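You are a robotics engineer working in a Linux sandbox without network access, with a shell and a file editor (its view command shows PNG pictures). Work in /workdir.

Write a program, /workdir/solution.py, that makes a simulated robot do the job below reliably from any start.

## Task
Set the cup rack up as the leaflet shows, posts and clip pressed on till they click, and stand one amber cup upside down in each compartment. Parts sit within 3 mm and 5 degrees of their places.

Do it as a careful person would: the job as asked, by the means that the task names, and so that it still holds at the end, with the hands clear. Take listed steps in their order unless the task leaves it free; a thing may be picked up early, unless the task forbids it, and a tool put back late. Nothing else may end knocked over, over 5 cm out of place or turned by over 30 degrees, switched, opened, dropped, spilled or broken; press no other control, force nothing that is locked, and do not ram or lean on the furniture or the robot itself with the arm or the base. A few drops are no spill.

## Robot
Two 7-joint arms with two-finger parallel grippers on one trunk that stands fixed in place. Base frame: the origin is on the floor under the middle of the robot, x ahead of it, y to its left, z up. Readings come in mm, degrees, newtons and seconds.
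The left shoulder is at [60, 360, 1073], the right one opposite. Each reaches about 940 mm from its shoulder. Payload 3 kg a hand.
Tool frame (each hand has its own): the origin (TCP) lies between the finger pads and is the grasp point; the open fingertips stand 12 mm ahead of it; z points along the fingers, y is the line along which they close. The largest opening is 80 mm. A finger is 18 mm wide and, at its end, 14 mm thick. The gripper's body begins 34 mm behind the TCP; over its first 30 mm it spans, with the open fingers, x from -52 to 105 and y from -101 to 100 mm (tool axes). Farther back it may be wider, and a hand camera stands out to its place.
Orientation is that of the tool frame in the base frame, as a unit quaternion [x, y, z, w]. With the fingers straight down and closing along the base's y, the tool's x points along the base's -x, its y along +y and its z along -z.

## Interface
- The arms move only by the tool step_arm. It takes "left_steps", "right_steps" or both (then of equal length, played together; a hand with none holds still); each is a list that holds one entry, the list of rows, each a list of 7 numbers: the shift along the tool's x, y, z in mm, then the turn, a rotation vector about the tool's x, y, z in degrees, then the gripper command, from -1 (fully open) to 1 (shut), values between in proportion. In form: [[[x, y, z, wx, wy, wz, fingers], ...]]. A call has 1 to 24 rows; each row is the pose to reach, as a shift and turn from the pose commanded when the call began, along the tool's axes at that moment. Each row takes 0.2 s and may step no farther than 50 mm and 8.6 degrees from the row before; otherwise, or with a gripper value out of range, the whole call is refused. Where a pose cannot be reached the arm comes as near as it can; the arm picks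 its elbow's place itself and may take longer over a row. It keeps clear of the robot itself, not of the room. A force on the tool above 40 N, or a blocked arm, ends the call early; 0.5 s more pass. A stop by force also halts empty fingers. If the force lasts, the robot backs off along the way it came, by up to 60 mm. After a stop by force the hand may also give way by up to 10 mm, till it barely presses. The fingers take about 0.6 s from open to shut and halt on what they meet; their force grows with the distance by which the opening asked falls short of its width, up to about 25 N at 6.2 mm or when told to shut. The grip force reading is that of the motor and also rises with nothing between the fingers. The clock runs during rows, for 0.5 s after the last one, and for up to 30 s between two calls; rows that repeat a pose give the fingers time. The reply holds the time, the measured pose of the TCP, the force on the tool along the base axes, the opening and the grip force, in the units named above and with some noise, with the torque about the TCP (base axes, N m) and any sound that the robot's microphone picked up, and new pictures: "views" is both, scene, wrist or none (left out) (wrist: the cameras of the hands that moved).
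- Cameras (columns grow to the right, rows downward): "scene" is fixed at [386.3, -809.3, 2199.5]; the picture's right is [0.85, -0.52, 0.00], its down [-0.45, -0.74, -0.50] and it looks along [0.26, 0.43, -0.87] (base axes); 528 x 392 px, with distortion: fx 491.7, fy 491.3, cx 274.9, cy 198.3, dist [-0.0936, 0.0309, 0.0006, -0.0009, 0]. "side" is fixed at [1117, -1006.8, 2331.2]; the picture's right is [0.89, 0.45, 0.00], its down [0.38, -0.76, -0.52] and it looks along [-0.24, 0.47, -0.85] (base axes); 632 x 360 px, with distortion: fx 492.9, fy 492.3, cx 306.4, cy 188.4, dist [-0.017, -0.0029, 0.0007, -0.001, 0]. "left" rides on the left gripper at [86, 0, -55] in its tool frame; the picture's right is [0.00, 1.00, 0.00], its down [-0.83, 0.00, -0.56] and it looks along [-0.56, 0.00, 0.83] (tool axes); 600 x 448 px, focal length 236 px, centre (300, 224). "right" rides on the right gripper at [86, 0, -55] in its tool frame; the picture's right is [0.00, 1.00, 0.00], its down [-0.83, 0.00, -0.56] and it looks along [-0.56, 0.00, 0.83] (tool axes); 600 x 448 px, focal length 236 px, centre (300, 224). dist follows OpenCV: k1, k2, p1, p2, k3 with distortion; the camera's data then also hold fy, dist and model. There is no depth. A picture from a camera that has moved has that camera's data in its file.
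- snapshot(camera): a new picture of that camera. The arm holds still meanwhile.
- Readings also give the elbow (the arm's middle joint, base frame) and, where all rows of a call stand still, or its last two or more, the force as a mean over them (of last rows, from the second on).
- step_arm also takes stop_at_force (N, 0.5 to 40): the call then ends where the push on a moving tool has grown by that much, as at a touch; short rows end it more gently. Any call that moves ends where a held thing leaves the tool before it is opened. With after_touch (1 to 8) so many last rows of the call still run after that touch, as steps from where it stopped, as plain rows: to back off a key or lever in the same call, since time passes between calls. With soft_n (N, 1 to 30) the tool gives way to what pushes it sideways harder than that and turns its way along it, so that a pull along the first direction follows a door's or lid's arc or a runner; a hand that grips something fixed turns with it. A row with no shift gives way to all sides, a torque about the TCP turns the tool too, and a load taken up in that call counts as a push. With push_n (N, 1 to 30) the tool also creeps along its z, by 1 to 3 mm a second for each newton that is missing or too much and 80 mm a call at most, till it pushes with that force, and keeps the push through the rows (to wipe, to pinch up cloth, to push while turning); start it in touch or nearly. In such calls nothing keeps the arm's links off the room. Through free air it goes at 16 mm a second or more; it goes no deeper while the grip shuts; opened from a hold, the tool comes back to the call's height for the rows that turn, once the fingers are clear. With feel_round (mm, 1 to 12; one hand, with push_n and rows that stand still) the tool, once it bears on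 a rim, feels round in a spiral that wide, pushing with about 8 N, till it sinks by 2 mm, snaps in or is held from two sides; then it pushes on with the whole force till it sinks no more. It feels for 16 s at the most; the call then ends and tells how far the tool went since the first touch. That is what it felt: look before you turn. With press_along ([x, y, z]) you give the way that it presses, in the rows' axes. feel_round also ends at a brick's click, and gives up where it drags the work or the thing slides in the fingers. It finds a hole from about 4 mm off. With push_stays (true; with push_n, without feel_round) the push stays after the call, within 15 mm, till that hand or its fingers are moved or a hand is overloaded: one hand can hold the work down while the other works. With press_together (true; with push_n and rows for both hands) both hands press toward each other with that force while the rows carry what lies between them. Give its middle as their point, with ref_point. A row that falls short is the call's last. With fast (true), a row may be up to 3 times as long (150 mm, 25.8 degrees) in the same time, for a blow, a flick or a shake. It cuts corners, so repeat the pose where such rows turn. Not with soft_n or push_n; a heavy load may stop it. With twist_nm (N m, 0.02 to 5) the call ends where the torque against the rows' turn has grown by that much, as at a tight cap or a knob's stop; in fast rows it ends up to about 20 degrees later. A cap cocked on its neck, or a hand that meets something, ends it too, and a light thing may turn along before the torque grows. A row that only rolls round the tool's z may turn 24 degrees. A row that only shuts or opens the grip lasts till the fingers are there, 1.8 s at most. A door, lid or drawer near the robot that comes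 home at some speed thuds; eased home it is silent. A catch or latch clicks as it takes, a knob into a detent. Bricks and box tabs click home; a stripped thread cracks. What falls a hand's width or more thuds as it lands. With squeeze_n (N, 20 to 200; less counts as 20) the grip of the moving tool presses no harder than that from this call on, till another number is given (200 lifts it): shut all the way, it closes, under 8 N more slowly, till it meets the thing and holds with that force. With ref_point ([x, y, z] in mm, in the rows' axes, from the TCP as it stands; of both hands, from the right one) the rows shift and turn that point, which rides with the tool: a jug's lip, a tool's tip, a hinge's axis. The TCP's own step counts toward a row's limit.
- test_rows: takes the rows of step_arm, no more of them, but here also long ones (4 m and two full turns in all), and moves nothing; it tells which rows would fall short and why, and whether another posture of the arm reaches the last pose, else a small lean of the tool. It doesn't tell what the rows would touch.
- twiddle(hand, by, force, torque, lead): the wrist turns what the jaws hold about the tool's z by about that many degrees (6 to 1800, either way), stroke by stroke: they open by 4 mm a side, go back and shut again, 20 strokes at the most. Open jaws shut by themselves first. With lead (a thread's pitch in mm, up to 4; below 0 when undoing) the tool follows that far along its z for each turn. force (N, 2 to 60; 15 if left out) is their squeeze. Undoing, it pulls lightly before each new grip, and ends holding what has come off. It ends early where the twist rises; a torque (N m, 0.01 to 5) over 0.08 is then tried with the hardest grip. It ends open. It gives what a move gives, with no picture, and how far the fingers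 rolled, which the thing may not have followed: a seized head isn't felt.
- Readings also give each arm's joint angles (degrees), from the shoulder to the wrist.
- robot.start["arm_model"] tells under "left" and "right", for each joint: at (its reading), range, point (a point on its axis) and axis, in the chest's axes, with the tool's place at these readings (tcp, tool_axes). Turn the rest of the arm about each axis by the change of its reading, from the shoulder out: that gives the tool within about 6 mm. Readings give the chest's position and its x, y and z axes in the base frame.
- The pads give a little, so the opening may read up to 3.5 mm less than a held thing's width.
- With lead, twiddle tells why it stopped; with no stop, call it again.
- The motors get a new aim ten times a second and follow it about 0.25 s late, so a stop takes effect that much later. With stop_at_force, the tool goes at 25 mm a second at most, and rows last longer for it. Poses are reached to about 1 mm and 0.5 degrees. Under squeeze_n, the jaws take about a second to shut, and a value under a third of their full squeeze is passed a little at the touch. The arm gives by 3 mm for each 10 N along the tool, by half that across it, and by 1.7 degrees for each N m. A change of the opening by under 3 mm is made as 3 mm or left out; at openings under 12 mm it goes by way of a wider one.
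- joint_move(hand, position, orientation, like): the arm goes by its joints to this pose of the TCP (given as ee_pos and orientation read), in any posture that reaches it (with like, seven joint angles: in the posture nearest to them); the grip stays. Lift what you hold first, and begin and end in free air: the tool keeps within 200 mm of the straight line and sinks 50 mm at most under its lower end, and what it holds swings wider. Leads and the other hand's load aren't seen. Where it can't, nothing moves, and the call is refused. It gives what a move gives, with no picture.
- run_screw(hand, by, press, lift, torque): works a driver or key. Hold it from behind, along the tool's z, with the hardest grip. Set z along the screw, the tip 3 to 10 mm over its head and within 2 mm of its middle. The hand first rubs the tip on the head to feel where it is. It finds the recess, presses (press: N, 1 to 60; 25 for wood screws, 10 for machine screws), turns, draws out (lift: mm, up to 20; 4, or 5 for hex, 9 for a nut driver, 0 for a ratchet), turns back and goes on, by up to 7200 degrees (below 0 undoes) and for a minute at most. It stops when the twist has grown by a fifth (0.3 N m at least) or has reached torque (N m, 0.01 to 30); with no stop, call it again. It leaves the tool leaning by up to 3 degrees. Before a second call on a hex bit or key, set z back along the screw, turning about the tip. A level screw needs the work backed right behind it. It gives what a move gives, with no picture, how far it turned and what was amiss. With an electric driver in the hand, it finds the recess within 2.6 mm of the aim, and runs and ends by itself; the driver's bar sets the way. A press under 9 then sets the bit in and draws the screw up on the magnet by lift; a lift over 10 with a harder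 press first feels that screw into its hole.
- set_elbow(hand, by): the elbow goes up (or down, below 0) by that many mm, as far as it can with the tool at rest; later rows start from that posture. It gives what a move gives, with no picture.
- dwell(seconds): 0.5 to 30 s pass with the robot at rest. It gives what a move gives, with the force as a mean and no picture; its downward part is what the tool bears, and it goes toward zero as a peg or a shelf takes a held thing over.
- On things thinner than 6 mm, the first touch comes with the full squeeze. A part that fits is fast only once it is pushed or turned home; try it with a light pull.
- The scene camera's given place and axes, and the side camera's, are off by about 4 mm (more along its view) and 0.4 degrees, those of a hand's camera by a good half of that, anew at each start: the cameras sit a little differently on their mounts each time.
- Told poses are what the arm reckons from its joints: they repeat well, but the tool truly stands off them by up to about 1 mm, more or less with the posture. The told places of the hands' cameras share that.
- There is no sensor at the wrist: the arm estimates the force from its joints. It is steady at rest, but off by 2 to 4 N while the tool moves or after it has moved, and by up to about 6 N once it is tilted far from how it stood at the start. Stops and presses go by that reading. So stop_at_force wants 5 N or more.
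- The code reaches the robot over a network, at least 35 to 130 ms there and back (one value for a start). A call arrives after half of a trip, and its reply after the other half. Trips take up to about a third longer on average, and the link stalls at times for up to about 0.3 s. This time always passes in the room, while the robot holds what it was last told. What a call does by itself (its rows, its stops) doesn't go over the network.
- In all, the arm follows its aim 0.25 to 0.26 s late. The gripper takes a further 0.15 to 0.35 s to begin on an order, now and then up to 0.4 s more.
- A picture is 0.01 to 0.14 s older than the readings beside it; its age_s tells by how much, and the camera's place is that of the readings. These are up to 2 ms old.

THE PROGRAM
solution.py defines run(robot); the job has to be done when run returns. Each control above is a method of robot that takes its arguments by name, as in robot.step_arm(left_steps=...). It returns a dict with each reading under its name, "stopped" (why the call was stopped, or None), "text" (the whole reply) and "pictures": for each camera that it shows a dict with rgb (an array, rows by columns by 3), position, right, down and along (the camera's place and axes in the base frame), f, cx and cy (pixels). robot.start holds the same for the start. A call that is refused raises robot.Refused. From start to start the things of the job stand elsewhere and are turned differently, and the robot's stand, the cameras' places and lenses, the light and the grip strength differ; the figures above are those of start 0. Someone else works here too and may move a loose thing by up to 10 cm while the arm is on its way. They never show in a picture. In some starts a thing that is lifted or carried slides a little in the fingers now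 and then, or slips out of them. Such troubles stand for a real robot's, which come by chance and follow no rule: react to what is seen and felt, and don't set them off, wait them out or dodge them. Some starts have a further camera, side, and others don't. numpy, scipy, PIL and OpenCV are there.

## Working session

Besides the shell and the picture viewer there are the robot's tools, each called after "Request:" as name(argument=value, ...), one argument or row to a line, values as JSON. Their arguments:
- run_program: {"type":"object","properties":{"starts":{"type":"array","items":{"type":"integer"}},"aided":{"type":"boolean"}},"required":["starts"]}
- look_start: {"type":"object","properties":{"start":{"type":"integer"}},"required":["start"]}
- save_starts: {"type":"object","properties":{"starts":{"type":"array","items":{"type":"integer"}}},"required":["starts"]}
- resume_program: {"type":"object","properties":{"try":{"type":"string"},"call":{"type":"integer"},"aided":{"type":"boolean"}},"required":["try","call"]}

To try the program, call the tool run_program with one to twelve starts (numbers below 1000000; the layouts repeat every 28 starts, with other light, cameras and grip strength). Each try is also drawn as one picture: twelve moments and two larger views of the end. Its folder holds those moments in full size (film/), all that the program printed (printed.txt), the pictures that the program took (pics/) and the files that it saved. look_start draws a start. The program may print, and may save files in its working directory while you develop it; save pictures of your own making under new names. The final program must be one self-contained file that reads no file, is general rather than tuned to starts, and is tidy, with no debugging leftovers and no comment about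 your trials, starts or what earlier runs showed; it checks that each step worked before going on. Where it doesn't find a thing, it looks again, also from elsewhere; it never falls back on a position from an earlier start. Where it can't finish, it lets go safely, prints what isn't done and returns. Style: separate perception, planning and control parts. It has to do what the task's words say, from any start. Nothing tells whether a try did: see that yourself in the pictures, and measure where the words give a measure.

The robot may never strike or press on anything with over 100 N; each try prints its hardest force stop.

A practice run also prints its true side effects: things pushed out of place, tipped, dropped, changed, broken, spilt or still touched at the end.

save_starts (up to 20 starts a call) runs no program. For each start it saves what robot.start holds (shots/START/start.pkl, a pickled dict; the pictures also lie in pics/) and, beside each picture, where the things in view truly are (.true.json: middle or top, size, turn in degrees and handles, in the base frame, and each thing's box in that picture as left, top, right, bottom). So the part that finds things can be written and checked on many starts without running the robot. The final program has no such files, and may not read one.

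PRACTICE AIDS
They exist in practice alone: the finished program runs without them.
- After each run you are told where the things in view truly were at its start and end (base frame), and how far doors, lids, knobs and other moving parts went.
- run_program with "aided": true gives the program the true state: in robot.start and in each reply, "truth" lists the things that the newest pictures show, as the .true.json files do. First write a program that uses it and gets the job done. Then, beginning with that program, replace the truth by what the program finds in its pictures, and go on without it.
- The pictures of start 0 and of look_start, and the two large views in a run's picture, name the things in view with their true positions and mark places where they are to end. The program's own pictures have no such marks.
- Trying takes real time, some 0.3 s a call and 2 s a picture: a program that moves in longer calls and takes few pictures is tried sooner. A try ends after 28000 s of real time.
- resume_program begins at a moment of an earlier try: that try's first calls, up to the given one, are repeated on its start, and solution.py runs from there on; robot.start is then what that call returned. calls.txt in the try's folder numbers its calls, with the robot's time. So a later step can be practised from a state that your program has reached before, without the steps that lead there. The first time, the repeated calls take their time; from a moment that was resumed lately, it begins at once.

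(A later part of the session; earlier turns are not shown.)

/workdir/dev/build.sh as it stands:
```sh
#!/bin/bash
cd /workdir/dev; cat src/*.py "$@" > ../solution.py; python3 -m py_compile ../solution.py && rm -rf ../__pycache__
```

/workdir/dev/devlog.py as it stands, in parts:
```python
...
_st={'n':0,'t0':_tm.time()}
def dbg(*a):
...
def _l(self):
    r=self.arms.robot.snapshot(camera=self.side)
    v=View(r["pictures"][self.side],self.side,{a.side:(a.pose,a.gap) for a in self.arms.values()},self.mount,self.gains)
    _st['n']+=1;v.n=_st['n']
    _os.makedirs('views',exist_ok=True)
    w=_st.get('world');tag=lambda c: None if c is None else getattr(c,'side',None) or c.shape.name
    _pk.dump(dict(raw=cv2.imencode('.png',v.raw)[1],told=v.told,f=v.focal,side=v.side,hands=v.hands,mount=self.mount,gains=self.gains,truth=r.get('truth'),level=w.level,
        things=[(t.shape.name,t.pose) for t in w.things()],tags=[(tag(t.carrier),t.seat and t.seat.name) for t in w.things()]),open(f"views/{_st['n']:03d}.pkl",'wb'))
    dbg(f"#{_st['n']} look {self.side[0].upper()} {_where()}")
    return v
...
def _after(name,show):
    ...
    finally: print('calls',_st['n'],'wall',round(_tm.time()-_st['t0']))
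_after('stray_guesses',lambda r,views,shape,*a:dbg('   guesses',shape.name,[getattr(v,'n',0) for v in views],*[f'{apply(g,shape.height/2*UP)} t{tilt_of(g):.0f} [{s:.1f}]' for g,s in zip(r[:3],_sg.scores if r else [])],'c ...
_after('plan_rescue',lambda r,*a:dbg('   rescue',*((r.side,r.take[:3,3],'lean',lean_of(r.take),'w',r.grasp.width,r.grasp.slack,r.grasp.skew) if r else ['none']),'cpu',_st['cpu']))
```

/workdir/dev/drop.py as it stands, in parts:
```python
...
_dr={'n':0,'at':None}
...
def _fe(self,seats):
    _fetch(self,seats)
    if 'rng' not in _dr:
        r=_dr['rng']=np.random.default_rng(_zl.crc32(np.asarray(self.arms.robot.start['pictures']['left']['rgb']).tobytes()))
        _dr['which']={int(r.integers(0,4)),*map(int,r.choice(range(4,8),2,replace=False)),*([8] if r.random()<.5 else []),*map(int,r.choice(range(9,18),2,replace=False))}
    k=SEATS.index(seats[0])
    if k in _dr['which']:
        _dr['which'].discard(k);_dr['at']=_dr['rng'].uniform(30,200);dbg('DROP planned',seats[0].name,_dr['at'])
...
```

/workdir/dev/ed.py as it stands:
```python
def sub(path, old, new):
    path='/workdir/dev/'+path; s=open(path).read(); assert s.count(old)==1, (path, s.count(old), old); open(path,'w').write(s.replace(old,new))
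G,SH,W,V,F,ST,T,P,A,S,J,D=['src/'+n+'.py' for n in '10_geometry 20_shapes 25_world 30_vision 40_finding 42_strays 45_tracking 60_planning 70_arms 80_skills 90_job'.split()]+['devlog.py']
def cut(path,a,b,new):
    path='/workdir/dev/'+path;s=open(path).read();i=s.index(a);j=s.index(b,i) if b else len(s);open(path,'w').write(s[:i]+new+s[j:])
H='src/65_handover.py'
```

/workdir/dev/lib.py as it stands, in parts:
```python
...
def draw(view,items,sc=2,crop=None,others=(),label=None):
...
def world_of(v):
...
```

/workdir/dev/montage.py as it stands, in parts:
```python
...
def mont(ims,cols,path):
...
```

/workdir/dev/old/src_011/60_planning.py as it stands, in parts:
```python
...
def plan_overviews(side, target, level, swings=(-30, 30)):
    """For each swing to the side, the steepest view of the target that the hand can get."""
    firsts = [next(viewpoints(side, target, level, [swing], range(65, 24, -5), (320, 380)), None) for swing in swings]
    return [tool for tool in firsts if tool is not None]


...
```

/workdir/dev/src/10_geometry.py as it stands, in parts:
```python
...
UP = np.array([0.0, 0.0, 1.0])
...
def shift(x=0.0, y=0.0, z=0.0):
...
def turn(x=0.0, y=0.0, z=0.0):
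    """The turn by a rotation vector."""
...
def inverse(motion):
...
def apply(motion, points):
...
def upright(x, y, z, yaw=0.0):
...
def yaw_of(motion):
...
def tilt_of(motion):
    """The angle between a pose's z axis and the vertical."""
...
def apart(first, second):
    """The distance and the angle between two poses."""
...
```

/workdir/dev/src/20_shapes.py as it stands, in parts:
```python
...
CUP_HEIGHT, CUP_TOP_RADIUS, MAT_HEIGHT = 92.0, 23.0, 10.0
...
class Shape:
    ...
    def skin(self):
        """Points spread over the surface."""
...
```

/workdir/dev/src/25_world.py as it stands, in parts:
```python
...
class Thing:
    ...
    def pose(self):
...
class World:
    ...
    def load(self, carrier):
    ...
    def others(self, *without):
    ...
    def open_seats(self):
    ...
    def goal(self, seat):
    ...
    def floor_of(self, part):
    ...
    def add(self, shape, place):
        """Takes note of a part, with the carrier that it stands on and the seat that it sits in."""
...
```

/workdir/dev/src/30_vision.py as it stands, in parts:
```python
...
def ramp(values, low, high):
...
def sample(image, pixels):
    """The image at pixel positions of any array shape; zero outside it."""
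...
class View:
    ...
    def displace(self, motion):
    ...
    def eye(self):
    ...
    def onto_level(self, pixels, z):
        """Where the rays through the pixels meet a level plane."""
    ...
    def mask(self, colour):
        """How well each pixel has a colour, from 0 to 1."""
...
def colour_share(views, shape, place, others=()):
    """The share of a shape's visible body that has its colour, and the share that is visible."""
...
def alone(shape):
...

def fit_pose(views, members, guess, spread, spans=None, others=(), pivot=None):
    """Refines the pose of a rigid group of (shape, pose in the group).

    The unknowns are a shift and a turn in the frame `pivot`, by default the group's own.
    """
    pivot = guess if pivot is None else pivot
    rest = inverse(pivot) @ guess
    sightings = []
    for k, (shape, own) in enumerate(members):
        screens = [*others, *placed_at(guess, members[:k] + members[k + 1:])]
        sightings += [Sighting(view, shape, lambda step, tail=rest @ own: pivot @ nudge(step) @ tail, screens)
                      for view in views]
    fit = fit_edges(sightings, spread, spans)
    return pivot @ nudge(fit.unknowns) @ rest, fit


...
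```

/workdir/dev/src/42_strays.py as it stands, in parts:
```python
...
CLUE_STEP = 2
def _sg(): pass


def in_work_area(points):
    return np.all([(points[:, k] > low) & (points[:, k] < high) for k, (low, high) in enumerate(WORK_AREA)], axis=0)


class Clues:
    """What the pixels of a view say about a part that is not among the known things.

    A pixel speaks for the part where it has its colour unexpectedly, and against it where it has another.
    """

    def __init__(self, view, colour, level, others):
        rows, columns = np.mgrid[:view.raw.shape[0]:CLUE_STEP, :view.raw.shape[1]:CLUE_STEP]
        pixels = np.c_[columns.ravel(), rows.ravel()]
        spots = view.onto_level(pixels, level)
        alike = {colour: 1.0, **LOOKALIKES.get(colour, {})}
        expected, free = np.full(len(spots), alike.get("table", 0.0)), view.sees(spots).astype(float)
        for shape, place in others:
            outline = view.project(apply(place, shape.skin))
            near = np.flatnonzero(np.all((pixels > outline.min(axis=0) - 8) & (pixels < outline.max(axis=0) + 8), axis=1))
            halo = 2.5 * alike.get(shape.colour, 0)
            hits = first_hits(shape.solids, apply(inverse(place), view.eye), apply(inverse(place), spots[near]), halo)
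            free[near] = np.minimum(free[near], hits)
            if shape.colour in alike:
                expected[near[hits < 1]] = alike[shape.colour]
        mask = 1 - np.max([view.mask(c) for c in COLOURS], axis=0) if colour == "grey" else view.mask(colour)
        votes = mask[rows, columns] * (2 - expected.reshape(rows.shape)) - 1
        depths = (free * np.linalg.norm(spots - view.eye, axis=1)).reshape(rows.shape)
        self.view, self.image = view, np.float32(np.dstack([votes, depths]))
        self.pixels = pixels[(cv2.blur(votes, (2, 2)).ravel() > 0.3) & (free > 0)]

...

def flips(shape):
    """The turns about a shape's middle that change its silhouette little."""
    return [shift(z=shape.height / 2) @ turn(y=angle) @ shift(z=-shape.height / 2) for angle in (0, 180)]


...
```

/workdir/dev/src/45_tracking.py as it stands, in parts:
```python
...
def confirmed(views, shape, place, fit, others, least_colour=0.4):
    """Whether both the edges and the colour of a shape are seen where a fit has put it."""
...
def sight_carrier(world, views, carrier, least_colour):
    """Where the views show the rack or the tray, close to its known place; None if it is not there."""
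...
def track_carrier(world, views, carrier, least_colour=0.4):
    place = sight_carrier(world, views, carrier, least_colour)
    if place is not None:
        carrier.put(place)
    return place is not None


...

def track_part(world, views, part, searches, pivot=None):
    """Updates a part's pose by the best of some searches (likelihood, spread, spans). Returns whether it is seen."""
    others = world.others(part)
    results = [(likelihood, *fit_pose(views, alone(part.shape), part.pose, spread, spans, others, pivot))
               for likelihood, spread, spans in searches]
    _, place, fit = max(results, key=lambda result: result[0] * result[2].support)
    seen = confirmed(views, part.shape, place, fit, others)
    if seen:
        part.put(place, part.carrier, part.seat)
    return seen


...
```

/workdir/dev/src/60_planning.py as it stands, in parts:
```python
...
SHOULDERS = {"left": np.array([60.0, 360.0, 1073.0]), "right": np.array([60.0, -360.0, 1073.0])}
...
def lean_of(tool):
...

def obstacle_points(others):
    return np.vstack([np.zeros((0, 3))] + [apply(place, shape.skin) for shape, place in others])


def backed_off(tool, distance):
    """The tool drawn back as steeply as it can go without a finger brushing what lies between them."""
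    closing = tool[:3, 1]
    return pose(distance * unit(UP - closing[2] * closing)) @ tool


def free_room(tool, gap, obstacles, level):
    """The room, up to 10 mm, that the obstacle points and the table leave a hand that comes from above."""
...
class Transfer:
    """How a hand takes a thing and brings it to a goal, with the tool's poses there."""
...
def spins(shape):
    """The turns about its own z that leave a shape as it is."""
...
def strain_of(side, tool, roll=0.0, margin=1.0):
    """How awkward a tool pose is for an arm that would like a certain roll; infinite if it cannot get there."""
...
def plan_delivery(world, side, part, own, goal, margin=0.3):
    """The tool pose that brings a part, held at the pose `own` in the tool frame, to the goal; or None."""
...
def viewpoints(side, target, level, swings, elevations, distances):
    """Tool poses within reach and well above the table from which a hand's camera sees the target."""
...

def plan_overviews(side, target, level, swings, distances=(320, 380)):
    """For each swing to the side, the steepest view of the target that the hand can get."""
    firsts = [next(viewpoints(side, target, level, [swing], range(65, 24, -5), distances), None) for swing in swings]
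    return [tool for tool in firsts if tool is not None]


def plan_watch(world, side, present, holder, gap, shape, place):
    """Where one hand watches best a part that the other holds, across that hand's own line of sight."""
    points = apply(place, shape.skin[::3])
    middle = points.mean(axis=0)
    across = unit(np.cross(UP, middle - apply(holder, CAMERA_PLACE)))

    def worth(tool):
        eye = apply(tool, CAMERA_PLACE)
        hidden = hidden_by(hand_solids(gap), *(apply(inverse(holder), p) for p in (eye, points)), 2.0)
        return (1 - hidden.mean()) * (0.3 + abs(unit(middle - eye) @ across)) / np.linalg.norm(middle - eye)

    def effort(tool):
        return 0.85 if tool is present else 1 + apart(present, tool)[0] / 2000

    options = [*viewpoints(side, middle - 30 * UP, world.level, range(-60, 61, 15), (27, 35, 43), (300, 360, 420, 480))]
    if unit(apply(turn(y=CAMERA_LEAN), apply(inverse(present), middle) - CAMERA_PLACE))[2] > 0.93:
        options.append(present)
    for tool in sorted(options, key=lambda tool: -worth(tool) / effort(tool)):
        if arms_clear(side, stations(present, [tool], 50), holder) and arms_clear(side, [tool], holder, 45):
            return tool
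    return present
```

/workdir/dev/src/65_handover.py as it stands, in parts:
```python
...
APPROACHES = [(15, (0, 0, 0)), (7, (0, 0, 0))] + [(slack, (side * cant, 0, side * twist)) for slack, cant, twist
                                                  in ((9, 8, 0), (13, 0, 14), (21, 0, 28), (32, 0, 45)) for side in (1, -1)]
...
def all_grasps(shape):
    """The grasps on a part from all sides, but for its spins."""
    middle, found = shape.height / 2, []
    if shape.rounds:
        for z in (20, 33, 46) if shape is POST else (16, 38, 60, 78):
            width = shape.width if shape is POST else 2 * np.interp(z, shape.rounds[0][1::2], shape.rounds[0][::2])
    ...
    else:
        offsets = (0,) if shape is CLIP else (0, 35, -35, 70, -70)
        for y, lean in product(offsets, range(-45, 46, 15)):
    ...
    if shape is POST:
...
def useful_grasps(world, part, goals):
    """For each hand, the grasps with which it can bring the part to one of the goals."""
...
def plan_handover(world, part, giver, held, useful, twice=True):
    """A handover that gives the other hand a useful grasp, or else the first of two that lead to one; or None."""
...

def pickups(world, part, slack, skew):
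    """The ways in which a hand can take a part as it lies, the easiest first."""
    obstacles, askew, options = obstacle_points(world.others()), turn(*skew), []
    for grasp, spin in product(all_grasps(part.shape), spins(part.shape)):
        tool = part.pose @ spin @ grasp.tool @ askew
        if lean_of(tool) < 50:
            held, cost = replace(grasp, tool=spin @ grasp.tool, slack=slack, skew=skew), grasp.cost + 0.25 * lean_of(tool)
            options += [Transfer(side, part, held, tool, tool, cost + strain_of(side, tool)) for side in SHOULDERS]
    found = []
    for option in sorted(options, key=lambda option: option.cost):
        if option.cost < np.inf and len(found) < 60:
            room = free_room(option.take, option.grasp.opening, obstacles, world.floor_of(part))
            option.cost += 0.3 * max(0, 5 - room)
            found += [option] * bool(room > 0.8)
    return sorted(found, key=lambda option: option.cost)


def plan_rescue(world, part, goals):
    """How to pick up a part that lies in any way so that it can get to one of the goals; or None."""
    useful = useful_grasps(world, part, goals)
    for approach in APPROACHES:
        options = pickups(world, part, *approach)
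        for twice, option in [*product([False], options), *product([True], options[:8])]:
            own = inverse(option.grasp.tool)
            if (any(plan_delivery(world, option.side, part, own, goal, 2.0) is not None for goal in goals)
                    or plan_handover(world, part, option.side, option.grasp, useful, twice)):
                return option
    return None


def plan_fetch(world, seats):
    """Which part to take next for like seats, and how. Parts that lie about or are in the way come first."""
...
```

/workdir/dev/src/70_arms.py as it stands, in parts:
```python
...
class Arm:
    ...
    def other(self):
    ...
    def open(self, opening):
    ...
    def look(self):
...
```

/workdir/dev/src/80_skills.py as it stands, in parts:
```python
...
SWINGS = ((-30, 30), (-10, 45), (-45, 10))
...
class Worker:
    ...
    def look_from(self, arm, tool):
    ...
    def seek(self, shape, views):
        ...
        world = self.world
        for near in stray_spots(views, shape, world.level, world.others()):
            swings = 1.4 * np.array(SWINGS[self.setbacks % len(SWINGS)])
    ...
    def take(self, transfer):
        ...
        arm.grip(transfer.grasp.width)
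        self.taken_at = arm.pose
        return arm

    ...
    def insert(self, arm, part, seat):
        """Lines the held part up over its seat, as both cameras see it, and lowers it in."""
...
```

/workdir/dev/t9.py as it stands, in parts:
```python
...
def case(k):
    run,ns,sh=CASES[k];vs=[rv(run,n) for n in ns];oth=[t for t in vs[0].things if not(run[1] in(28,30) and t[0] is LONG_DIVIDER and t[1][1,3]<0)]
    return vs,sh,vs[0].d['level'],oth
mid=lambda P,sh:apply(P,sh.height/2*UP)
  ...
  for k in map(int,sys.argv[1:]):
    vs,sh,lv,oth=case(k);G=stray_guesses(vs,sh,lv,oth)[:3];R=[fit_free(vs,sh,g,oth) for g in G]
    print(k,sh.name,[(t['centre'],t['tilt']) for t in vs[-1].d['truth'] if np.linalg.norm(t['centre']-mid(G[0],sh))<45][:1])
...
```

```bash
cd /workdir/dev; cat > /tmp/e.py <<'E'
import sys;sys.path.insert(0,'/workdir/dev')
from ed import *
cut(ST,'def in_work_area','class Clues','')
sub(ST,'def _sg(): pass\n','STRAY_AREA = ((560.0, 960.0), (-680.0, 480.0))\n')
cut(ST,'def flips(',None,'''class StraySearch:
    """A search in some views for a part that is not among the other (shape, pose)."""

    def __init__(self, views, shape, level, others):
        self.views, self.shape, self.level, self.others = views, shape, level, others
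        self.random = np.random.default_rng(0)
        self.clues = [Clues(view, shape.colour, level, others) for view in views]
        points = np.vstack([self.random.permutation(shape.body)[:20], self.random.choice(shape.skin, 50)])
        self.points = 0.95 * (points - shape.height / 2 * UP)
        self.heights = np.full(np.ptp(STRAY_AREA, axis=1).astype(int)[::-1] // 5, level + MAT_HEIGHT, np.float32)
        known = obstacle_points(others)
        columns, rows = np.clip(np.rint(self.on_map(known)), 0, np.array(self.heights.shape[::-1]) - 1).astype(int).T
        np.maximum.at(self.heights, (rows, columns), known[:, 2])
        self.heights = maximum_filter(self.heights, 3)

    @staticmethod
    def on_map(points):
        return (points[..., :2] - np.min(STRAY_AREA, axis=1)) / 5

    def footing(self, bodies):
        """For bodies given by their points: how likely each is at rest there, on the table or on a known thing."""
        heights = sample(self.heights, self.on_map(bodies))
        sunk, afloat = self.level - bodies[..., 2].min(axis=1), (bodies[..., 2] - heights).min(axis=1)
        return (np.median(heights, axis=1) > 0) * (1 - ramp(sunk, 0, 12)) * (1 - 0.5 * ramp(afloat, 6, 18))

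    def rate(self, middles, turns):
        bodies = middles[:, None] + self.points @ turns.as_matrix().transpose(0, 2, 1)
        scores = sum(clue.rate(bodies) for clue in self.clues)
        return np.minimum(scores, scores * self.footing(bodies))

    def evolve(self, middles, turns, scale):
        """Replaces each pose by the best of many that lie about `scale` away from it."""
        brood = 1500 // len(middles)
        parents = np.repeat(np.arange(len(middles)), brood)
        steps = self.random.normal(0, scale, (len(parents), 6)) * self.random.integers(0, 2, (len(parents), 6))
        steps[::brood] = 0
        levers = np.linalg.norm(np.cross(self.points[:, None], np.eye(3)), axis=2).mean(axis=0)
        middles, turns = middles[parents] + steps[:, :3], turns[parents] * Rotation.from_rotvec(steps[:, 3:] / levers)
        best = self.rate(middles, turns).reshape(-1, brood).argmax(axis=1) + np.arange(0, len(parents), brood)
        return middles[best], turns[best]

    def guesses(self):
        """The poses that the colours speak for, the likeliest first."""
        middles = [clue.view.onto_level(self.random.choice(clue.pixels, 500), self.level + height)
                   for clue in self.clues if len(clue.pixels) for height in (10, 25, 45, 65, 85)]
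        if not middles:
            return []
        middles = np.vstack(middles)
        angles = [self.random.uniform(0, 360, len(middles)), self.random.choice([0, 30, 60, 90, 90], len(middles))]
        turns = Rotation.from_euler("ZY", np.transpose(angles), degrees=True)
        for count, scales in ((80, (14, 10, 10, 7, 7, 5)), (12, (7, 5, 4, 3, 3, 2, 2, 1.5, 1)), (12, ())):
            kept = spread_best(middles, self.rate(middles, turns), count, 12)
            middles, turns = middles[kept], turns[kept]
            for scale in scales:
                middles, turns = self.evolve(middles, turns, scale)
        return [pose(middle, rotation) @ shift(z=-self.shape.height / 2)
                for middle, rotation, score in zip(middles, turns.as_matrix(), self.rate(middles, turns)) if score > 0]

    def spots(self):
        """Up to two points that are worth a closer look."""
        middles = np.array([apply(guess, self.shape.height / 2 * UP) for guess in self.guesses()])
        return middles[spread_best(middles, -np.arange(len(middles)), 2, 90)]

    def find(self):
        """The pose that colours and edges agree on, or None."""
        def merit(place, fit):
            body = apply(place @ shift(z=self.shape.height / 2), self.points)[None]
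            colours = max(0.0, sum(clue.rate(body)[0] for clue in self.clues))
            return fit.support * np.sqrt(fit.edges * self.footing(body)[0]) * colours ** 0.25

        results = [fit_free(self.views, self.shape, guess, self.others) for guess in self.guesses()[:5]]
        for place, fit in sorted(results, key=lambda result: -merit(*result)):
            if merit(place, fit) > 4 and confirmed(self.views, self.shape, place, fit, self.others):
                return place
        return None


def spread_best(points, scores, count, spacing):
    """The indices of the best points that keep a distance from each other."""
    kept, left = [], np.argsort(-scores)
    while len(left) and len(kept) < count:
        kept.append(left[0])
        left = left[np.linalg.norm(points[left] - points[left[0]], axis=1) > spacing]
    return kept


def fit_free(views, shape, guess, others):
    """Fits a pose that may be off in every way, or upside down."""
    middle, results = shift(z=shape.height / 2), []
    sideways = (0, 3, 3, 14, 0, 0) if shape.rounds else (3, 0.2 * np.ptp(shape.skin[:, 1]), 3, 0, 0, 0)
    for place in (guess, guess @ middle @ turn(y=180) @ inverse(middle)):
        for spans in ((6, 6, 8, 0, 0, 0), (3, 0, 3, 0, 14, 0), sideways, (3, 3, 5, 0, 0, 0)):
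            place, fit = fit_pose(views, alone(shape), place, (5, 5, 5, 6, 8, 6), spans, others, place @ middle)
        results.append((place, fit))
    return max(results, key=lambda result: result[1].support)


''')
cut(P,'def obstacle_points','def backed_off','')
sub(V,'def fit_pose(','''def obstacle_points(others):
    return np.vstack([np.zeros((0, 3))] + [apply(place, shape.skin) for shape, place in others])


def fit_pose(''')
cut(S,'        for near in stray_spots','            if place is not None:\n                world.add','''        for near in StraySearch(views, shape, world.level, world.others()).spots():
            close = [self.look_from(arm, tool) for arm in self.arms.values()
                     for tool in plan_close_views(arm.side, near, world.level, SWINGS[self.setbacks % len(SWINGS)])]
            place = StraySearch(close, shape, world.level, world.others()).find()
''')
sub(P,"level, swings, distances=(320, 380)):","level, swings):")
sub(P,"range(65, 24, -5), distances), None)","range(65, 24, -5), (320, 380)), None)")
sub(P,'def plan_watch(','''def plan_close_views(side, target, level, swings):
    """A steep and a flat view of the target, from as near as the hand gets."""
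    firsts = [next(viewpoints(side, target, level, (1.4 * swing, swing), range(top, 24, -5), range(220, 401, 45)), None)
              for swing, top in zip(swings, (65, 45))]
    return [tool for tool in firsts if tool is not None]


def plan_watch(''')
cut(D,"_after('stray_guesses'","_after('plan_rescue'",'''_gs=StraySearch.guesses
def _g(self):
    r=_gs(self);dbg('   guesses',self.shape.name,[getattr(v,'n',0) for v in self.views],*[f'{apply(g,self.shape.height/2*UP)} t{tilt_of(g):.0f}' for g in r[:2]]);return r
StraySearch.guesses=_g
_fd=StraySearch.find
def _fi(self):
    r=_fd(self);m=r is not None and apply(r,self.shape.height/2*UP)
    dbg('   FOUND',self.shape.name,[v.n for v in self.views],*(['none'] if r is None else [m,f't{tilt_of(r):.0f}','true',*{str((t['centre'],t['tilt'])) for v in self.views for t in v.truth or [] if np.linalg.norm(t['centre']-m)<30}]));return r
StraySearch.find=_fi
''')
sub(D,"v.n=_st['n']","v.n=_st['n'];v.truth=r.get('truth')")
cut('t9.py',"    vs,sh,lv,oth=case(k);G=",None,'''    vs,sh,lv,oth=case(k);t=time.time();P=StraySearch(vs,sh,lv,oth).find();t=time.time()-t
    if P is None: print(k,'none');continue
    print(k,sh.name,mid(P,sh),round(tilt_of(P)),round(yaw_of(P)),[(t['centre'],t['tilt']) for t in vs[-1].d['truth'] if np.linalg.norm(t['centre']-mid(P,sh))<45][:1],f'{t:.0f}s',end=' ')
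    W=world_of(vs[0]);W.parts=[p for p in W.parts if any(np.allclose(p.pose,o[1]) for o in oth)];W.add(sh,P);t=time.time()
    r=plan_fetch(W,[s for s in W.open_seats() if s.shape is sh]);print(r and (r.thing is W.parts[-1],r.side,round(lean_of(r.take)),r.grasp.width,r.grasp.slack,r.grasp.skew),f'{time.time()-t:.0f}s');pickle.dump(P,open(f'/tmp/P{k}.pkl','wb'))
''')
E
python3 /tmp/e.py; python3 t9.py 0 1 2 3 > /tmp/1.txt 2>&1 & python3 t9.py 4 5 6 7 8; wait; cat /tmp/1.txt
```

```text
4 post [695. 271. 760.] 101 28 [([695.0, 272.0, 761.0], 100)] 8s (False, 'left', 8, 18.0, 15, (0, 0, 0)) 2s
5 post [741. 158. 778.] 1 -15 [] 5s (True, 'left', 16, 18.0, 15.0, (0, 0, 0)) 0s
6 post [741. 158. 778.] 1 9 [] 5s (True, 'left', 15, 18.0, 15.0, (0, 0, 0)) 0s
7 post [734. 312. 778.] 1 133 [([734.0, 312.0, 778.0], 0)] 5s (True, 'left', 1, 18.0, 15.0, (0, 0, 0)) 58s
8 clip [658.  50. 747.] 90 112 [] 5s None 4s
0 none
1 long divider [710. 154. 759.] 66 179 [([710.0, 155.0, 758.0], 64)] 8s (False, 'left', 12, 4.0, 15.0, (0, 0, 0)) 3s
2 long divider [738. 157. 760.] 116 13 [([739.0, 157.0, 759.0], 116)] 10s (False, 'right', 12, 4.0, 15.0, (0, 0, 0)) 1s
3 post [710. -23. 755.] 90 -7 [] 6s (True, 'left', 7, 18.0, 15, (0, 0, 0)) 1s
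```

```bash
cd /workdir/dev; cat > x.py <<'E'
from t9 import *
for k in (4,8,1):
    vs,sh,lv,oth=case(k);P=pickle.load(open(f'/tmp/P{k}.pkl','rb'));W=world_of(vs[0]);W.parts=[p for p in W.parts if any(np.allclose(p.pose,o[1]) for o in oth)];W.add(sh,P);p=W.parts[-1]
    print(k,p.carrier and p.carrier.shape.name,[len(pickups(W,p,*a)) for a in APPROACHES],[(q.shape.name,q.pose[:3,3]) for q in W.parts[:-1] if apart(q.pose,P)[0]<110])
vs,sh,lv,oth=case(0);S=StraySearch(vs,sh,lv,oth)
for g in S.guesses()[:5]+[upright(763,134,748.5,-14)]:
    P,f=fit_free(vs,sh,g,oth);body=apply(P@shift(z=22),S.points)[None];print(mid(g,sh),tilt_of(g).round(),mid(P,sh),tilt_of(P).round(),round(f.support,2),f.edges,np.array([c.rate(body)[0] for c in S.clues]),S.footing(body),np.array(colour_share(vs,sh,P,oth)))
mont([draw(v,[(sh,P)],1.6,(mid(P,sh),500,260),oth) for v in vs],2,'/tmp/a.png')
E
python3 x.py
```

```text
4 tray [12, 12, 13, 14, 14, 20, 23, 17, 37, 19] []
8 None [3, 3, 0, 0, 0, 1, 0, 0, 0, 0] [('post', array([589.11,   2.8 , 791.56]))]
1 tray [0, 0, 0, 0, 0, 0, 0, 0, 0, 0] [('long divider', array([731.71, 182.9 , 749.05])), ('short divider', array([779.71, 182.22, 748.95])), ('post', array([618.75, 145.95, 749.23])), ('post', array([621.89, 196.46, 749.24])), ('clip', array([618.01,  81.77, 749.38]))]
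[763.  134.  770.5] 0.0 [761.75 133.05 773.98] 1.0 0.37 1341 [ 1.73 -3.18 -4.79  0.13] [1.] [0.68 1.  ]
```

View /tmp/a.png

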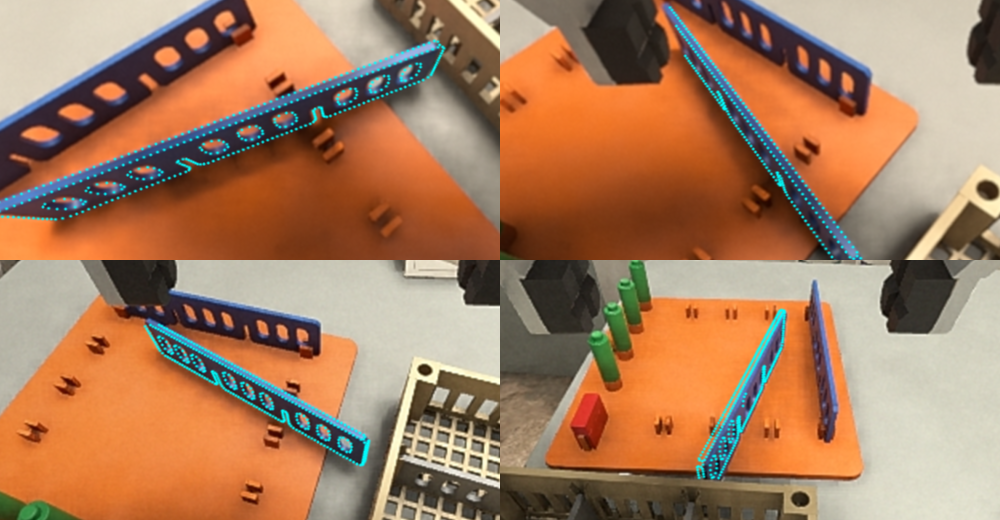

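```bash
cd /workdir/dev; cat > /tmp/e.py <<'E'
import sys;sys.path.insert(0,'/workdir/dev')
from ed import *
sub(ST,"self.points = 0.95 * (points - shape.height / 2 * UP)","self.points = (points - shape.height / 2 * UP) * (1 - 3 / np.ptp(shape.skin, axis=0))")
sub(ST,"        votes = mask[rows, columns] *","        votes = maximum_filter(mask, 1 if colour == \"grey\" else 3)[rows, columns] *")
sub(T,'def track_part(','''def align_views(world, views, near):
    """Moves the views so that they agree on the rack or the tray, whichever is nearer to a point."""
    carrier = min((world.rack, world.tray), key=lambda thing: np.linalg.norm(thing.middle - near))
    for view in views:
        seen = sight_carrier(world, [view], carrier, 0.1)
        if seen is not None and apart(seen, carrier.pose)[0] < 7:
            view.displace(carrier.pose @ inverse(seen))


def track_part(''')
sub(S,"            place = StraySearch(close","            align_views(world, close, near)\n            place = StraySearch(close")
sub('t9.py',"    return vs,sh,","    if len(vs)>2: align_views(world_of(vs[0]),vs,vs[0].onto_level(np.array([[300,224]]),760)[0])\n    return vs,sh,")
E
python3 /tmp/e.py; python3 t9.py 0 3 5 8 > /tmp/1.txt 2>&1 &
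cat > x.py <<'E'
from t9 import *
import cProfile,pstats
for k in (4,7):
    vs,sh,lv,oth=case(k);P=pickle.load(open(f'/tmp/P{k}.pkl','rb'));W=world_of(vs[0]);W.add(sh,P);p=W.parts[-1]
    goals=[W.goal(s) for s in W.open_seats() if s.shape is sh];u=useful_grasps(W,p,goals);print({s:[round(lean_of(g.tool)) for g in x] for s,x in u.items()})
    pr=cProfile.Profile();pr.enable()
    for o in pickups(W,p,*APPROACHES[0])[:12:2]:
        print(o.side,o.grasp.tool[:3,3],round(lean_of(o.grasp.tool)),round(lean_of(o.take)),bool(plan_handover(W,p,o.side,o.grasp,u,False)),bool(plan_handover(W,p,o.side,o.grasp,u)))
    pr.disable()
pstats.Stats(pr).sort_stats('cumtime').print_stats(7)
E
python3 x.py | grep -v '^$'| cut -c1-130; wait; cat /tmp/1.txt
```

```text
{'left': [0, 8, 16, 24, 32, 40], 'right': [0, 8, 16, 24, 32, 40]}
left [ 1.    3.73 18.96] 105 6 True True
left [ 1.04  3.86 20.  ] 90 11 True True
left [ 0.    7.73 17.93] 105 11 True True
left [ 0.9   3.35 18.  ] 120 20 True True
left [ 1.79  6.69 29.  ] 120 20 False False
left [ 0.    7.73 22.07] 75 28 True True
{'left': [0, 8, 16, 24, 32, 40], 'right': [0, 8, 16, 24, 32, 40]}
left [ 0.  0. 33.] 0 1 False False
left [ 0.  0. 33.] 0 1 False False
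left [ 0.  0. 33.] 0 1 False False
left [ 0.  0. 33.] 0 1 False False
left [ 0.  0. 33.] 0 1 False False
left [ 0.  0. 33.] 0 1 False False
         760039 function calls (754396 primitive calls) in 4.934 seconds
   Ordered by: cumulative time
   List reduced from 124 to 7 due to restriction <7>
   ncalls  tottime  percall  cumtime  percall filename:lineno(function)
       12    0.000    0.000    4.523    0.377 /workdir/dev/src/65_handover.py:86(plan_handover)
       18    0.000    0.000    4.523    0.251 {built-in method builtins.next}
       18    0.152    0.008    4.521    0.251 /workdir/dev/src/65_handover.py:67(handovers)
        6    0.002    0.000    4.517    0.753 /workdir/dev/src/65_handover.py:93(<genexpr>)
     5010    0.004    0.000    4.308    0.001 /workdir/dev/src/10_geometry.py:121(clearance)
     7857    0.016    0.000    4.304    0.001 {built-in method builtins.min}
    65130    0.949    0.000    4.289    0.000 /workdir/dev/src/10_geometry.py:123(<genexpr>)
0 short divider [763. 133. 771.] 0 166 [([763.0, 134.0, 770.0], 0)] 12s (True, 'left', 24, 4.0, 15.0, (0, 0, 0)) 0s
3 post [709. -23. 756.] 90 -7 [] 4s (True, 'left', 8, 18.0, 9, (8, 0, 0)) 3s
5 post [741. 157. 778.] 0 -41 [] 4s (True, 'left', 16, 18.0, 15.0, (0, 0, 0)) 0s
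8 clip [657.  50. 747.] 90 76 [] 4s None 4s
```

```bash
cd /workdir/dev; cat > /tmp/e.py <<'E'
import sys;sys.path.insert(0,'/workdir/dev')
from ed import *
sub(H,"(0, 35, -35, 70, -70)","np.linspace(-1, 1, 9) * (shape.skin[:, 1].max() - 14)")
cut(H,'def pickups','def plan_fetch','''def pickups(world, part, slack, skew):
    """The ways in which a hand can take a part as it lies, the easiest first."""
    obstacles, askew, found = obstacle_points(world.others()), turn(*skew), []
    for grasp in all_grasps(part.shape):
        tools = [tool for spin in spins(part.shape) if lean_of(tool := part.pose @ spin @ grasp.tool @ askew) < 50]
        steepest = sorted(tools, key=lambda tool: round(lean_of(tool) / 5))
        for side, (_, group) in product(SHOULDERS, [(k, list(g)) for k, g in groupby(steepest, lambda t: round(lean_of(t) / 5))]):
            pass
    return found


''')
cut(H,'def pickups','def plan_fetch','''def pickups(world, part, slack, skew):
    """The ways in which a hand can take a part as it lies, the easiest first."""
    obstacles, askew, floor, found = obstacle_points(world.others()), turn(*skew), world.floor_of(part), []
    for grasp in (replace(grasp, slack=slack, skew=skew) for grasp in all_grasps(part.shape)):
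        tools = [tool for spin in spins(part.shape) if lean_of(tool := part.pose @ spin @ grasp.tool @ askew) < 50]
        for side in SHOULDERS:
            costs = [grasp.cost + 0.25 * lean_of(tool) + strain_of(side, tool) for tool in tools]
            for cost, tool in sorted(zip(costs, tools), key=lambda pair: pair[0]):
                if cost < np.inf and (room := free_room(tool, grasp.opening, obstacles, floor)) > 0.8:
                    held = replace(grasp, tool=inverse(part.pose) @ tool @ inverse(askew))
                    found.append(Transfer(side, part, held, tool, tool, cost + 0.3 * max(0, 5 - room)))
                    break
    return sorted(found, key=lambda option: option.cost)


def plan_rescue(world, part, goals):
    """How to pick up a part that lies in any way, if possible so that it can get to one of the goals; or None."""
    useful, makeshifts = useful_grasps(world, part, goals), []
    for approach in APPROACHES:
        options = pickups(world, part, *approach)
        for twice, option in [*product([False], options[:40]), *product([True], options[:10])]:
            own = inverse(option.grasp.tool)
            if (any(plan_delivery(world, option.side, part, own, goal, 2.0) is not None for goal in goals)
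                    or plan_handover(world, part, option.side, option.grasp, useful, twice)):
                return option
        makeshifts += options
    return next(iter(makeshifts), None)


''')
sub(S,"        self.taken_at = arm.pose\n","        self.taken_at = arm.pose if tilt_of(thing.pose) < 6 else None\n")
sub('drop.py',"        _dr['which']={int(r.integers(0,4)),*map(int,r.choice(range(4,8),2,replace=False)),*([8] if r.random()<.5 else []),*map(int,r.choice(range(9,18),2,replace=False))}",
"        _dr['which']={*([int(r.integers(0,4))] if r.random()<.5 else [int(r.integers(4,8))]),*map(int,r.choice(range(9,18),3,replace=False))}")
E
python3 /tmp/e.py; python3 t9.py 1 2 > /tmp/1.txt 2>&1 & python3 t9.py 7 8; python3 t8.py cup "post t" short; wait; cat /tmp/1.txt; ./build.sh devlog.py drop.py
```

```text
7 post [734. 312. 778.] 1 98 [([734.0, 312.0, 778.0], 0)] 3s (False, 'left', 46, 18.0, 21, (0, 0, -28)) 133s
8 clip [657.  50. 747.] 90 76 [] 4s (True, 'left', 16, 30.0, 15, (0, 0, 0)) 4s
post tray | L0a0> 1s | L0a0> 1s | L15a0>> 1s | L0a0> 1s | L0a0> 1s | L0a4> 2s
cup mat | R0a0> 1s | R0a0> 1s | R0a0> 2s | R0a0> 1s | R0a0> 1s | R0a0> 2s
cup rack | R0a0> 2s | R0a0> 1s | R0a0> 2s | R0a0> 2s | R0a0> 1s | R0a0> 1s
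short rack | R0a0> 1s | L0a0> 2s | R0a0> 2s | R0a0> 1s | L0a0> 2s | R0a0> 2s
short tray | L0a0> 1s | L0a0> 1s | L0a0> 1s | L0a0> 1s | L0a0> 1s | L0a0> 1s
1 long divider [710. 154. 759.] 66 179 [([710.0, 155.0, 758.0], 64)] 7s (False, 'left', 12, 4.0, 15.0, (0, 0, 0)) 3s
2 long divider [738. 157. 760.] 116 13 [([739.0, 157.0, 759.0], 116)] 6s (False, 'right', 12, 4.0, 15.0, (0, 0, 0)) 2s
```

```bash
cd /workdir/dev; cat > /tmp/e.py <<'E'
import sys;sys.path.insert(0,'/workdir/dev')
from ed import *
sub(H,"[*product([False], options[:40]), *product([True], options[:10])]","[*product([False], options), *product([True], options[:10])]")
sub(H,"        makeshifts += options\n","        makeshifts += options\n        if len(makeshifts) > 150:\n            break\n")
E
python3 /tmp/e.py; python3 t9.py 7; ./build.sh devlog.py drop.py
```

```text
7 post [734. 312. 778.] 1 98 [([734.0, 312.0, 778.0], 0)] 3s (False, 'left', 46, 18.0, 15, (0, 0, 0)) 1s
```

Request:
run_program(
  starts=[32,33,34,35],
  aided=true,
)

```text
start 32: the program ran to its end; ended at 1104 s after 519 calls; force stops 0; side effects: none; picture: runs/013_start32/film.png
truly, at the start (base frame, mm): cup rack middle [783.0, -132.0, 771.0], turned -86.0 degrees; long divider middle [736.0, 225.0, 770.0], turned -98.0 degrees; long divider middle [784.0, 219.0, 770.0], turned -98.0 degrees; short divider middle [831.0, 212.0, 770.0], turned -98.0 degrees; short divider middle [879.0, 205.0, 770.0], turned -98.0 degrees; amber cup middle [855.0, -336.0, 796.0], turned -90.0 degrees; amber cup middle [855.0, -420.0, 796.0], turned -90.0 degrees; amber cup middle [855.0, -504.0, 796.0], turned -90.0 degrees; amber cup middle [775.0, -336.0, 796.0], turned -90.0 degrees; amber cup middle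 [775.0, -420.0, 796.0], turned -90.0 degrees; amber cup middle [775.0, -504.0, 796.0], turned -90.0 degrees; amber cup middle [695.0, -336.0, 796.0], turned -90.0 degrees; amber cup middle [695.0, -420.0, 796.0], turned -90.0 degrees; amber cup middle [695.0, -504.0, 796.0], turned -90.0 degrees; stacking post middle [691.0, 345.0, 778.0], turned -98.0 degrees; stacking post middle [684.0, 295.0, 778.0], turned -98.0 degrees
truly, at the end (base frame, mm): cup rack middle [780.0, -125.0, 771.0], turned -89.0 degrees; long divider middle [744.0, -125.0, 768.0], turned -89.0 degrees; long divider middle [817.0, -124.0, 768.0], turned -89.0 degrees; short divider middle [781.0, -168.0, 768.0], turned -179.0 degrees; short divider middle [780.0, -82.0, 768.0], turned -179.0 degrees; amber cup middle [705.0, -38.0, 792.0], turned -59.0 degrees; amber cup middle [708.0, -125.0, 792.0], turned -44.0 degrees; amber cup middle [709.0, -212.0, 792.0], turned -97.0 degrees; amber cup middle [853.0, -36.0, 792.0], turned -104.0 degrees; amber cup middle [854.0, -210.0, 792.0], turned -59.0 degrees; amber cup middle [782.0, -211.0, 792.0], turned -110.0 degrees; amber cup middle [854.0, -122.0, 792.0], turned -75.0 degrees; amber cup middle [779.0, -38.0, 792.0], turned -29.0 degrees; amber cup middle [780.0, -125.0, 792.0], turned -44.0 degrees; stacking post middle [677.0, -251.0, 821.0], turned -149.0 degrees; stacking post middle [673.0, -1.0, 821.0], turned 124.0 degrees
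near left post: the load slipped in the left hand
far middle cup: the load slipped in the right hand
middle right cup: the load slipped in the right hand
near right cup: the load slipped in the right hand
the last check of the cups: the left arm fell short
the last check of the cups: the left arm fell short
the last check of the cups: the left arm fell short
the last check of the cups: the left arm fell short
the last check of the cups: the left arm fell short
the last check of the cups: the left arm fell short
Not done: the last check of the cups
calls 519 wall 1242

start 33: the program ran to its end; ended at 919 s after 446 calls; force stops 0; side effects: none; picture: runs/013_start33/film.png
truly, at the start (base frame, mm): cup rack middle [773.0, -122.0, 771.0], turned -87.0 degrees; long divider middle [750.0, 193.0, 770.0], turned -91.0 degrees; long divider middle [798.0, 192.0, 770.0], turned -91.0 degrees; short divider middle [846.0, 191.0, 770.0], turned -91.0 degrees; short divider middle [894.0, 189.0, 770.0], turned -91.0 degrees; amber cup middle [870.0, -341.0, 796.0], turned -96.0 degrees; amber cup middle [861.0, -425.0, 796.0], turned -96.0 degrees; amber cup middle [852.0, -508.0, 796.0], turned -96.0 degrees; amber cup middle [791.0, -333.0, 796.0], turned -96.0 degrees; amber cup middle [782.0, -416.0, 796.0], turned -96.0 degrees; amber cup middle [773.0, -500.0, 796.0], turned -96.0 degrees; amber cup middle [711.0, -324.0, 796.0], turned -96.0 degrees; amber cup middle [702.0, -408.0, 796.0], turned -96.0 degrees; amber cup middle [693.0, -491.0, 796.0], turned -96.0 degrees; stacking post middle [691.0, 307.0, 778.0], turned -91.0 degrees; stacking post middle [690.0, 257.0, 778.0], turned -91.0 degrees
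truly, at the end (base frame, mm): cup rack middle [771.0, -123.0, 771.0], turned -90.0 degrees; long divider middle [735.0, -124.0, 768.0], turned -90.0 degrees; long divider middle [807.0, -124.0, 768.0], turned -90.0 degrees; short divider middle [771.0, -166.0, 768.0], turned 180.0 degrees; short divider middle [771.0, -80.0, 768.0], turned 0.0 degrees; amber cup middle [699.0, -210.0, 792.0], turned -81.0 degrees; amber cup middle [698.0, -37.0, 792.0], turned -126.0 degrees; amber cup middle [699.0, -124.0, 792.0], turned -66.0 degrees; amber cup middle [845.0, -124.0, 792.0], turned -96.0 degrees; amber cup middle [844.0, -210.0, 792.0], turned -36.0 degrees; amber cup middle [771.0, -212.0, 792.0], turned -111.0 degrees; amber cup middle [845.0, -38.0, 792.0], turned -97.0 degrees; amber cup middle [771.0, -38.0, 792.0], turned -81.0 degrees; amber cup middle [771.0, -123.0, 792.0], turned -75.0 degrees; stacking post middle [665.0, -248.0, 821.0], turned -136.0 degrees; stacking post middle [666.0, 2.0, 821.0], turned -89.0 degrees
left short divider: the load slipped in the left hand
looking again: the right arm fell short
middle left cup: the load slipped in the right hand
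middle middle cup: the load slipped in the right hand
middle middle cup: the load slipped in the right hand
near right cup: the load slipped in the right hand
The rack is set up and filled.
calls 446 wall 1068

start 34: the program ran to its end; ended at 525 s after 212 calls; force stops 0; side effects: none; picture: runs/013_start34/film.png
truly, at the start (base frame, mm): cup rack middle [775.0, -127.0, 771.0], turned -93.0 degrees; long divider middle [769.0, 184.0, 770.0], turned -88.0 degrees; long divider middle [817.0, 186.0, 770.0], turned -88.0 degrees; short divider middle [865.0, 188.0, 770.0], turned -88.0 degrees; short divider middle [913.0, 190.0, 770.0], turned -88.0 degrees; amber cup middle [855.0, -336.0, 796.0], turned -90.0 degrees; amber cup middle [855.0, -420.0, 796.0], turned -90.0 degrees; amber cup middle [855.0, -504.0, 796.0], turned -90.0 degrees; amber cup middle [775.0, -336.0, 796.0], turned -90.0 degrees; amber cup middle [775.0, -420.0, 796.0], turned -90.0 degrees; amber cup middle [775.0, -504.0, 796.0], turned -90.0 degrees; amber cup middle [695.0, -336.0, 796.0], turned -90.0 degrees; amber cup middle [695.0, -420.0, 796.0], turned -90.0 degrees; amber cup middle [695.0, -504.0, 796.0], turned -90.0 degrees; stacking post middle [703.0, 294.0, 778.0], turned -88.0 degrees; stacking post middle [705.0, 244.0, 778.0], turned -88.0 degrees
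truly, at the end (base frame, mm): cup rack middle [773.0, -124.0, 771.0], turned -90.0 degrees; long divider middle [766.0, 126.0, 778.0], turned -96.0 degrees; long divider middle [809.0, -123.0, 768.0], turned -90.0 degrees; short divider middle [864.0, 182.0, 770.0], turned -90.0 degrees; short divider middle [912.0, 181.0, 770.0], turned -90.0 degrees; amber cup middle [855.0, -336.0, 796.0], turned -90.0 degrees; amber cup middle [855.0, -420.0, 796.0], turned -90.0 degrees; amber cup middle [855.0, -504.0, 796.0], turned -90.0 degrees; amber cup middle [775.0, -336.0, 796.0], turned -90.0 degrees; amber cup middle [775.0, -420.0, 796.0], turned -90.0 degrees; amber cup middle [775.0, -504.0, 796.0], turned -90.0 degrees; amber cup middle [695.0, -336.0, 796.0], turned -90.0 degrees; amber cup middle [695.0, -420.0, 796.0], turned -90.0 degrees; amber cup middle [695.0, -504.0, 796.0], turned -90.0 degrees; stacking post middle [707.0, 295.0, 778.0], turned -91.0 degrees; stacking post middle [707.0, 245.0, 778.0], turned -91.0 degrees
far long divider: the load slipped in the right hand
near long divider: the long divider is not where it was
near long divider: the long divider is not where it was
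near long divider: the fingers shut to 0 mm instead of 44 mm
near long divider: the fingers shut to 0 mm instead of 44 mm
near long divider: the fingers shut to 0 mm instead of 44 mm
near long divider: the fingers shut to 0 mm instead of 44 mm
Not done: near long divider; right short divider; left short divider; far right post; far left post; near left post; near right post; clip; far left cup; far middle cup; far right cup; middle left cup; middle middle cup; middle right cup; near left cup; near middle cup; near right cup
calls 212 wall 576

start 35: the program ran to its end; ended at 916 s after 434 calls; force stops 0; side effects: none; picture: runs/013_start35/film.png
truly, at the start (base frame, mm): cup rack middle [771.0, -128.0, 771.0], turned -93.0 degrees; long divider middle [737.0, 218.0, 770.0], turned -99.0 degrees; long divider middle [785.0, 210.0, 770.0], turned -99.0 degrees; short divider middle [832.0, 203.0, 770.0], turned -99.0 degrees; short divider middle [880.0, 195.0, 770.0], turned -99.0 degrees; amber cup middle [855.0, -336.0, 796.0], turned -90.0 degrees; amber cup middle [855.0, -420.0, 796.0], turned -90.0 degrees; amber cup middle [855.0, -504.0, 796.0], turned -90.0 degrees; amber cup middle [775.0, -336.0, 796.0], turned -90.0 degrees; amber cup middle [775.0, -420.0, 796.0], turned -90.0 degrees; amber cup middle [775.0, -504.0, 796.0], turned -90.0 degrees; amber cup middle [695.0, -336.0, 796.0], turned -90.0 degrees; amber cup middle [695.0, -420.0, 796.0], turned -90.0 degrees; amber cup middle [695.0, -504.0, 796.0], turned -90.0 degrees; stacking post middle [694.0, 338.0, 778.0], turned -99.0 degrees; stacking post middle [686.0, 289.0, 778.0], turned -99.0 degrees
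truly, at the end (base frame, mm): cup rack middle [769.0, -123.0, 771.0], turned -90.0 degrees; long divider middle [733.0, -123.0, 768.0], turned -90.0 degrees; long divider middle [806.0, -123.0, 768.0], turned -90.0 degrees; short divider middle [769.0, -167.0, 768.0], turned -180.0 degrees; short divider middle [769.0, -81.0, 768.0], turned -180.0 degrees; amber cup middle [696.0, -36.0, 792.0], turned -60.0 degrees; amber cup middle [696.0, -123.0, 792.0], turned -71.0 degrees; amber cup middle [696.0, -209.0, 792.0], turned -60.0 degrees; amber cup middle [843.0, -36.0, 792.0], turned -90.0 degrees; amber cup middle [843.0, -209.0, 792.0], turned -39.0 degrees; amber cup middle [769.0, -209.0, 792.0], turned -115.0 degrees; amber cup middle [844.0, -123.0, 792.0], turned -106.0 degrees; amber cup middle [769.0, -37.0, 792.0], turned -30.0 degrees; amber cup middle [769.0, -123.0, 792.0], turned -46.0 degrees; stacking post middle [664.0, -248.0, 821.0], turned -150.0 degrees; stacking post middle [664.0, 2.0, 821.0], turned -165.0 degrees
left short divider: the load slipped in the left hand
far right cup: the load slipped in the right hand
middle right cup: the load slipped in the right hand
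near middle cup: the load slipped in the right hand
The rack is set up and filled.
calls 434 wall 1053
```

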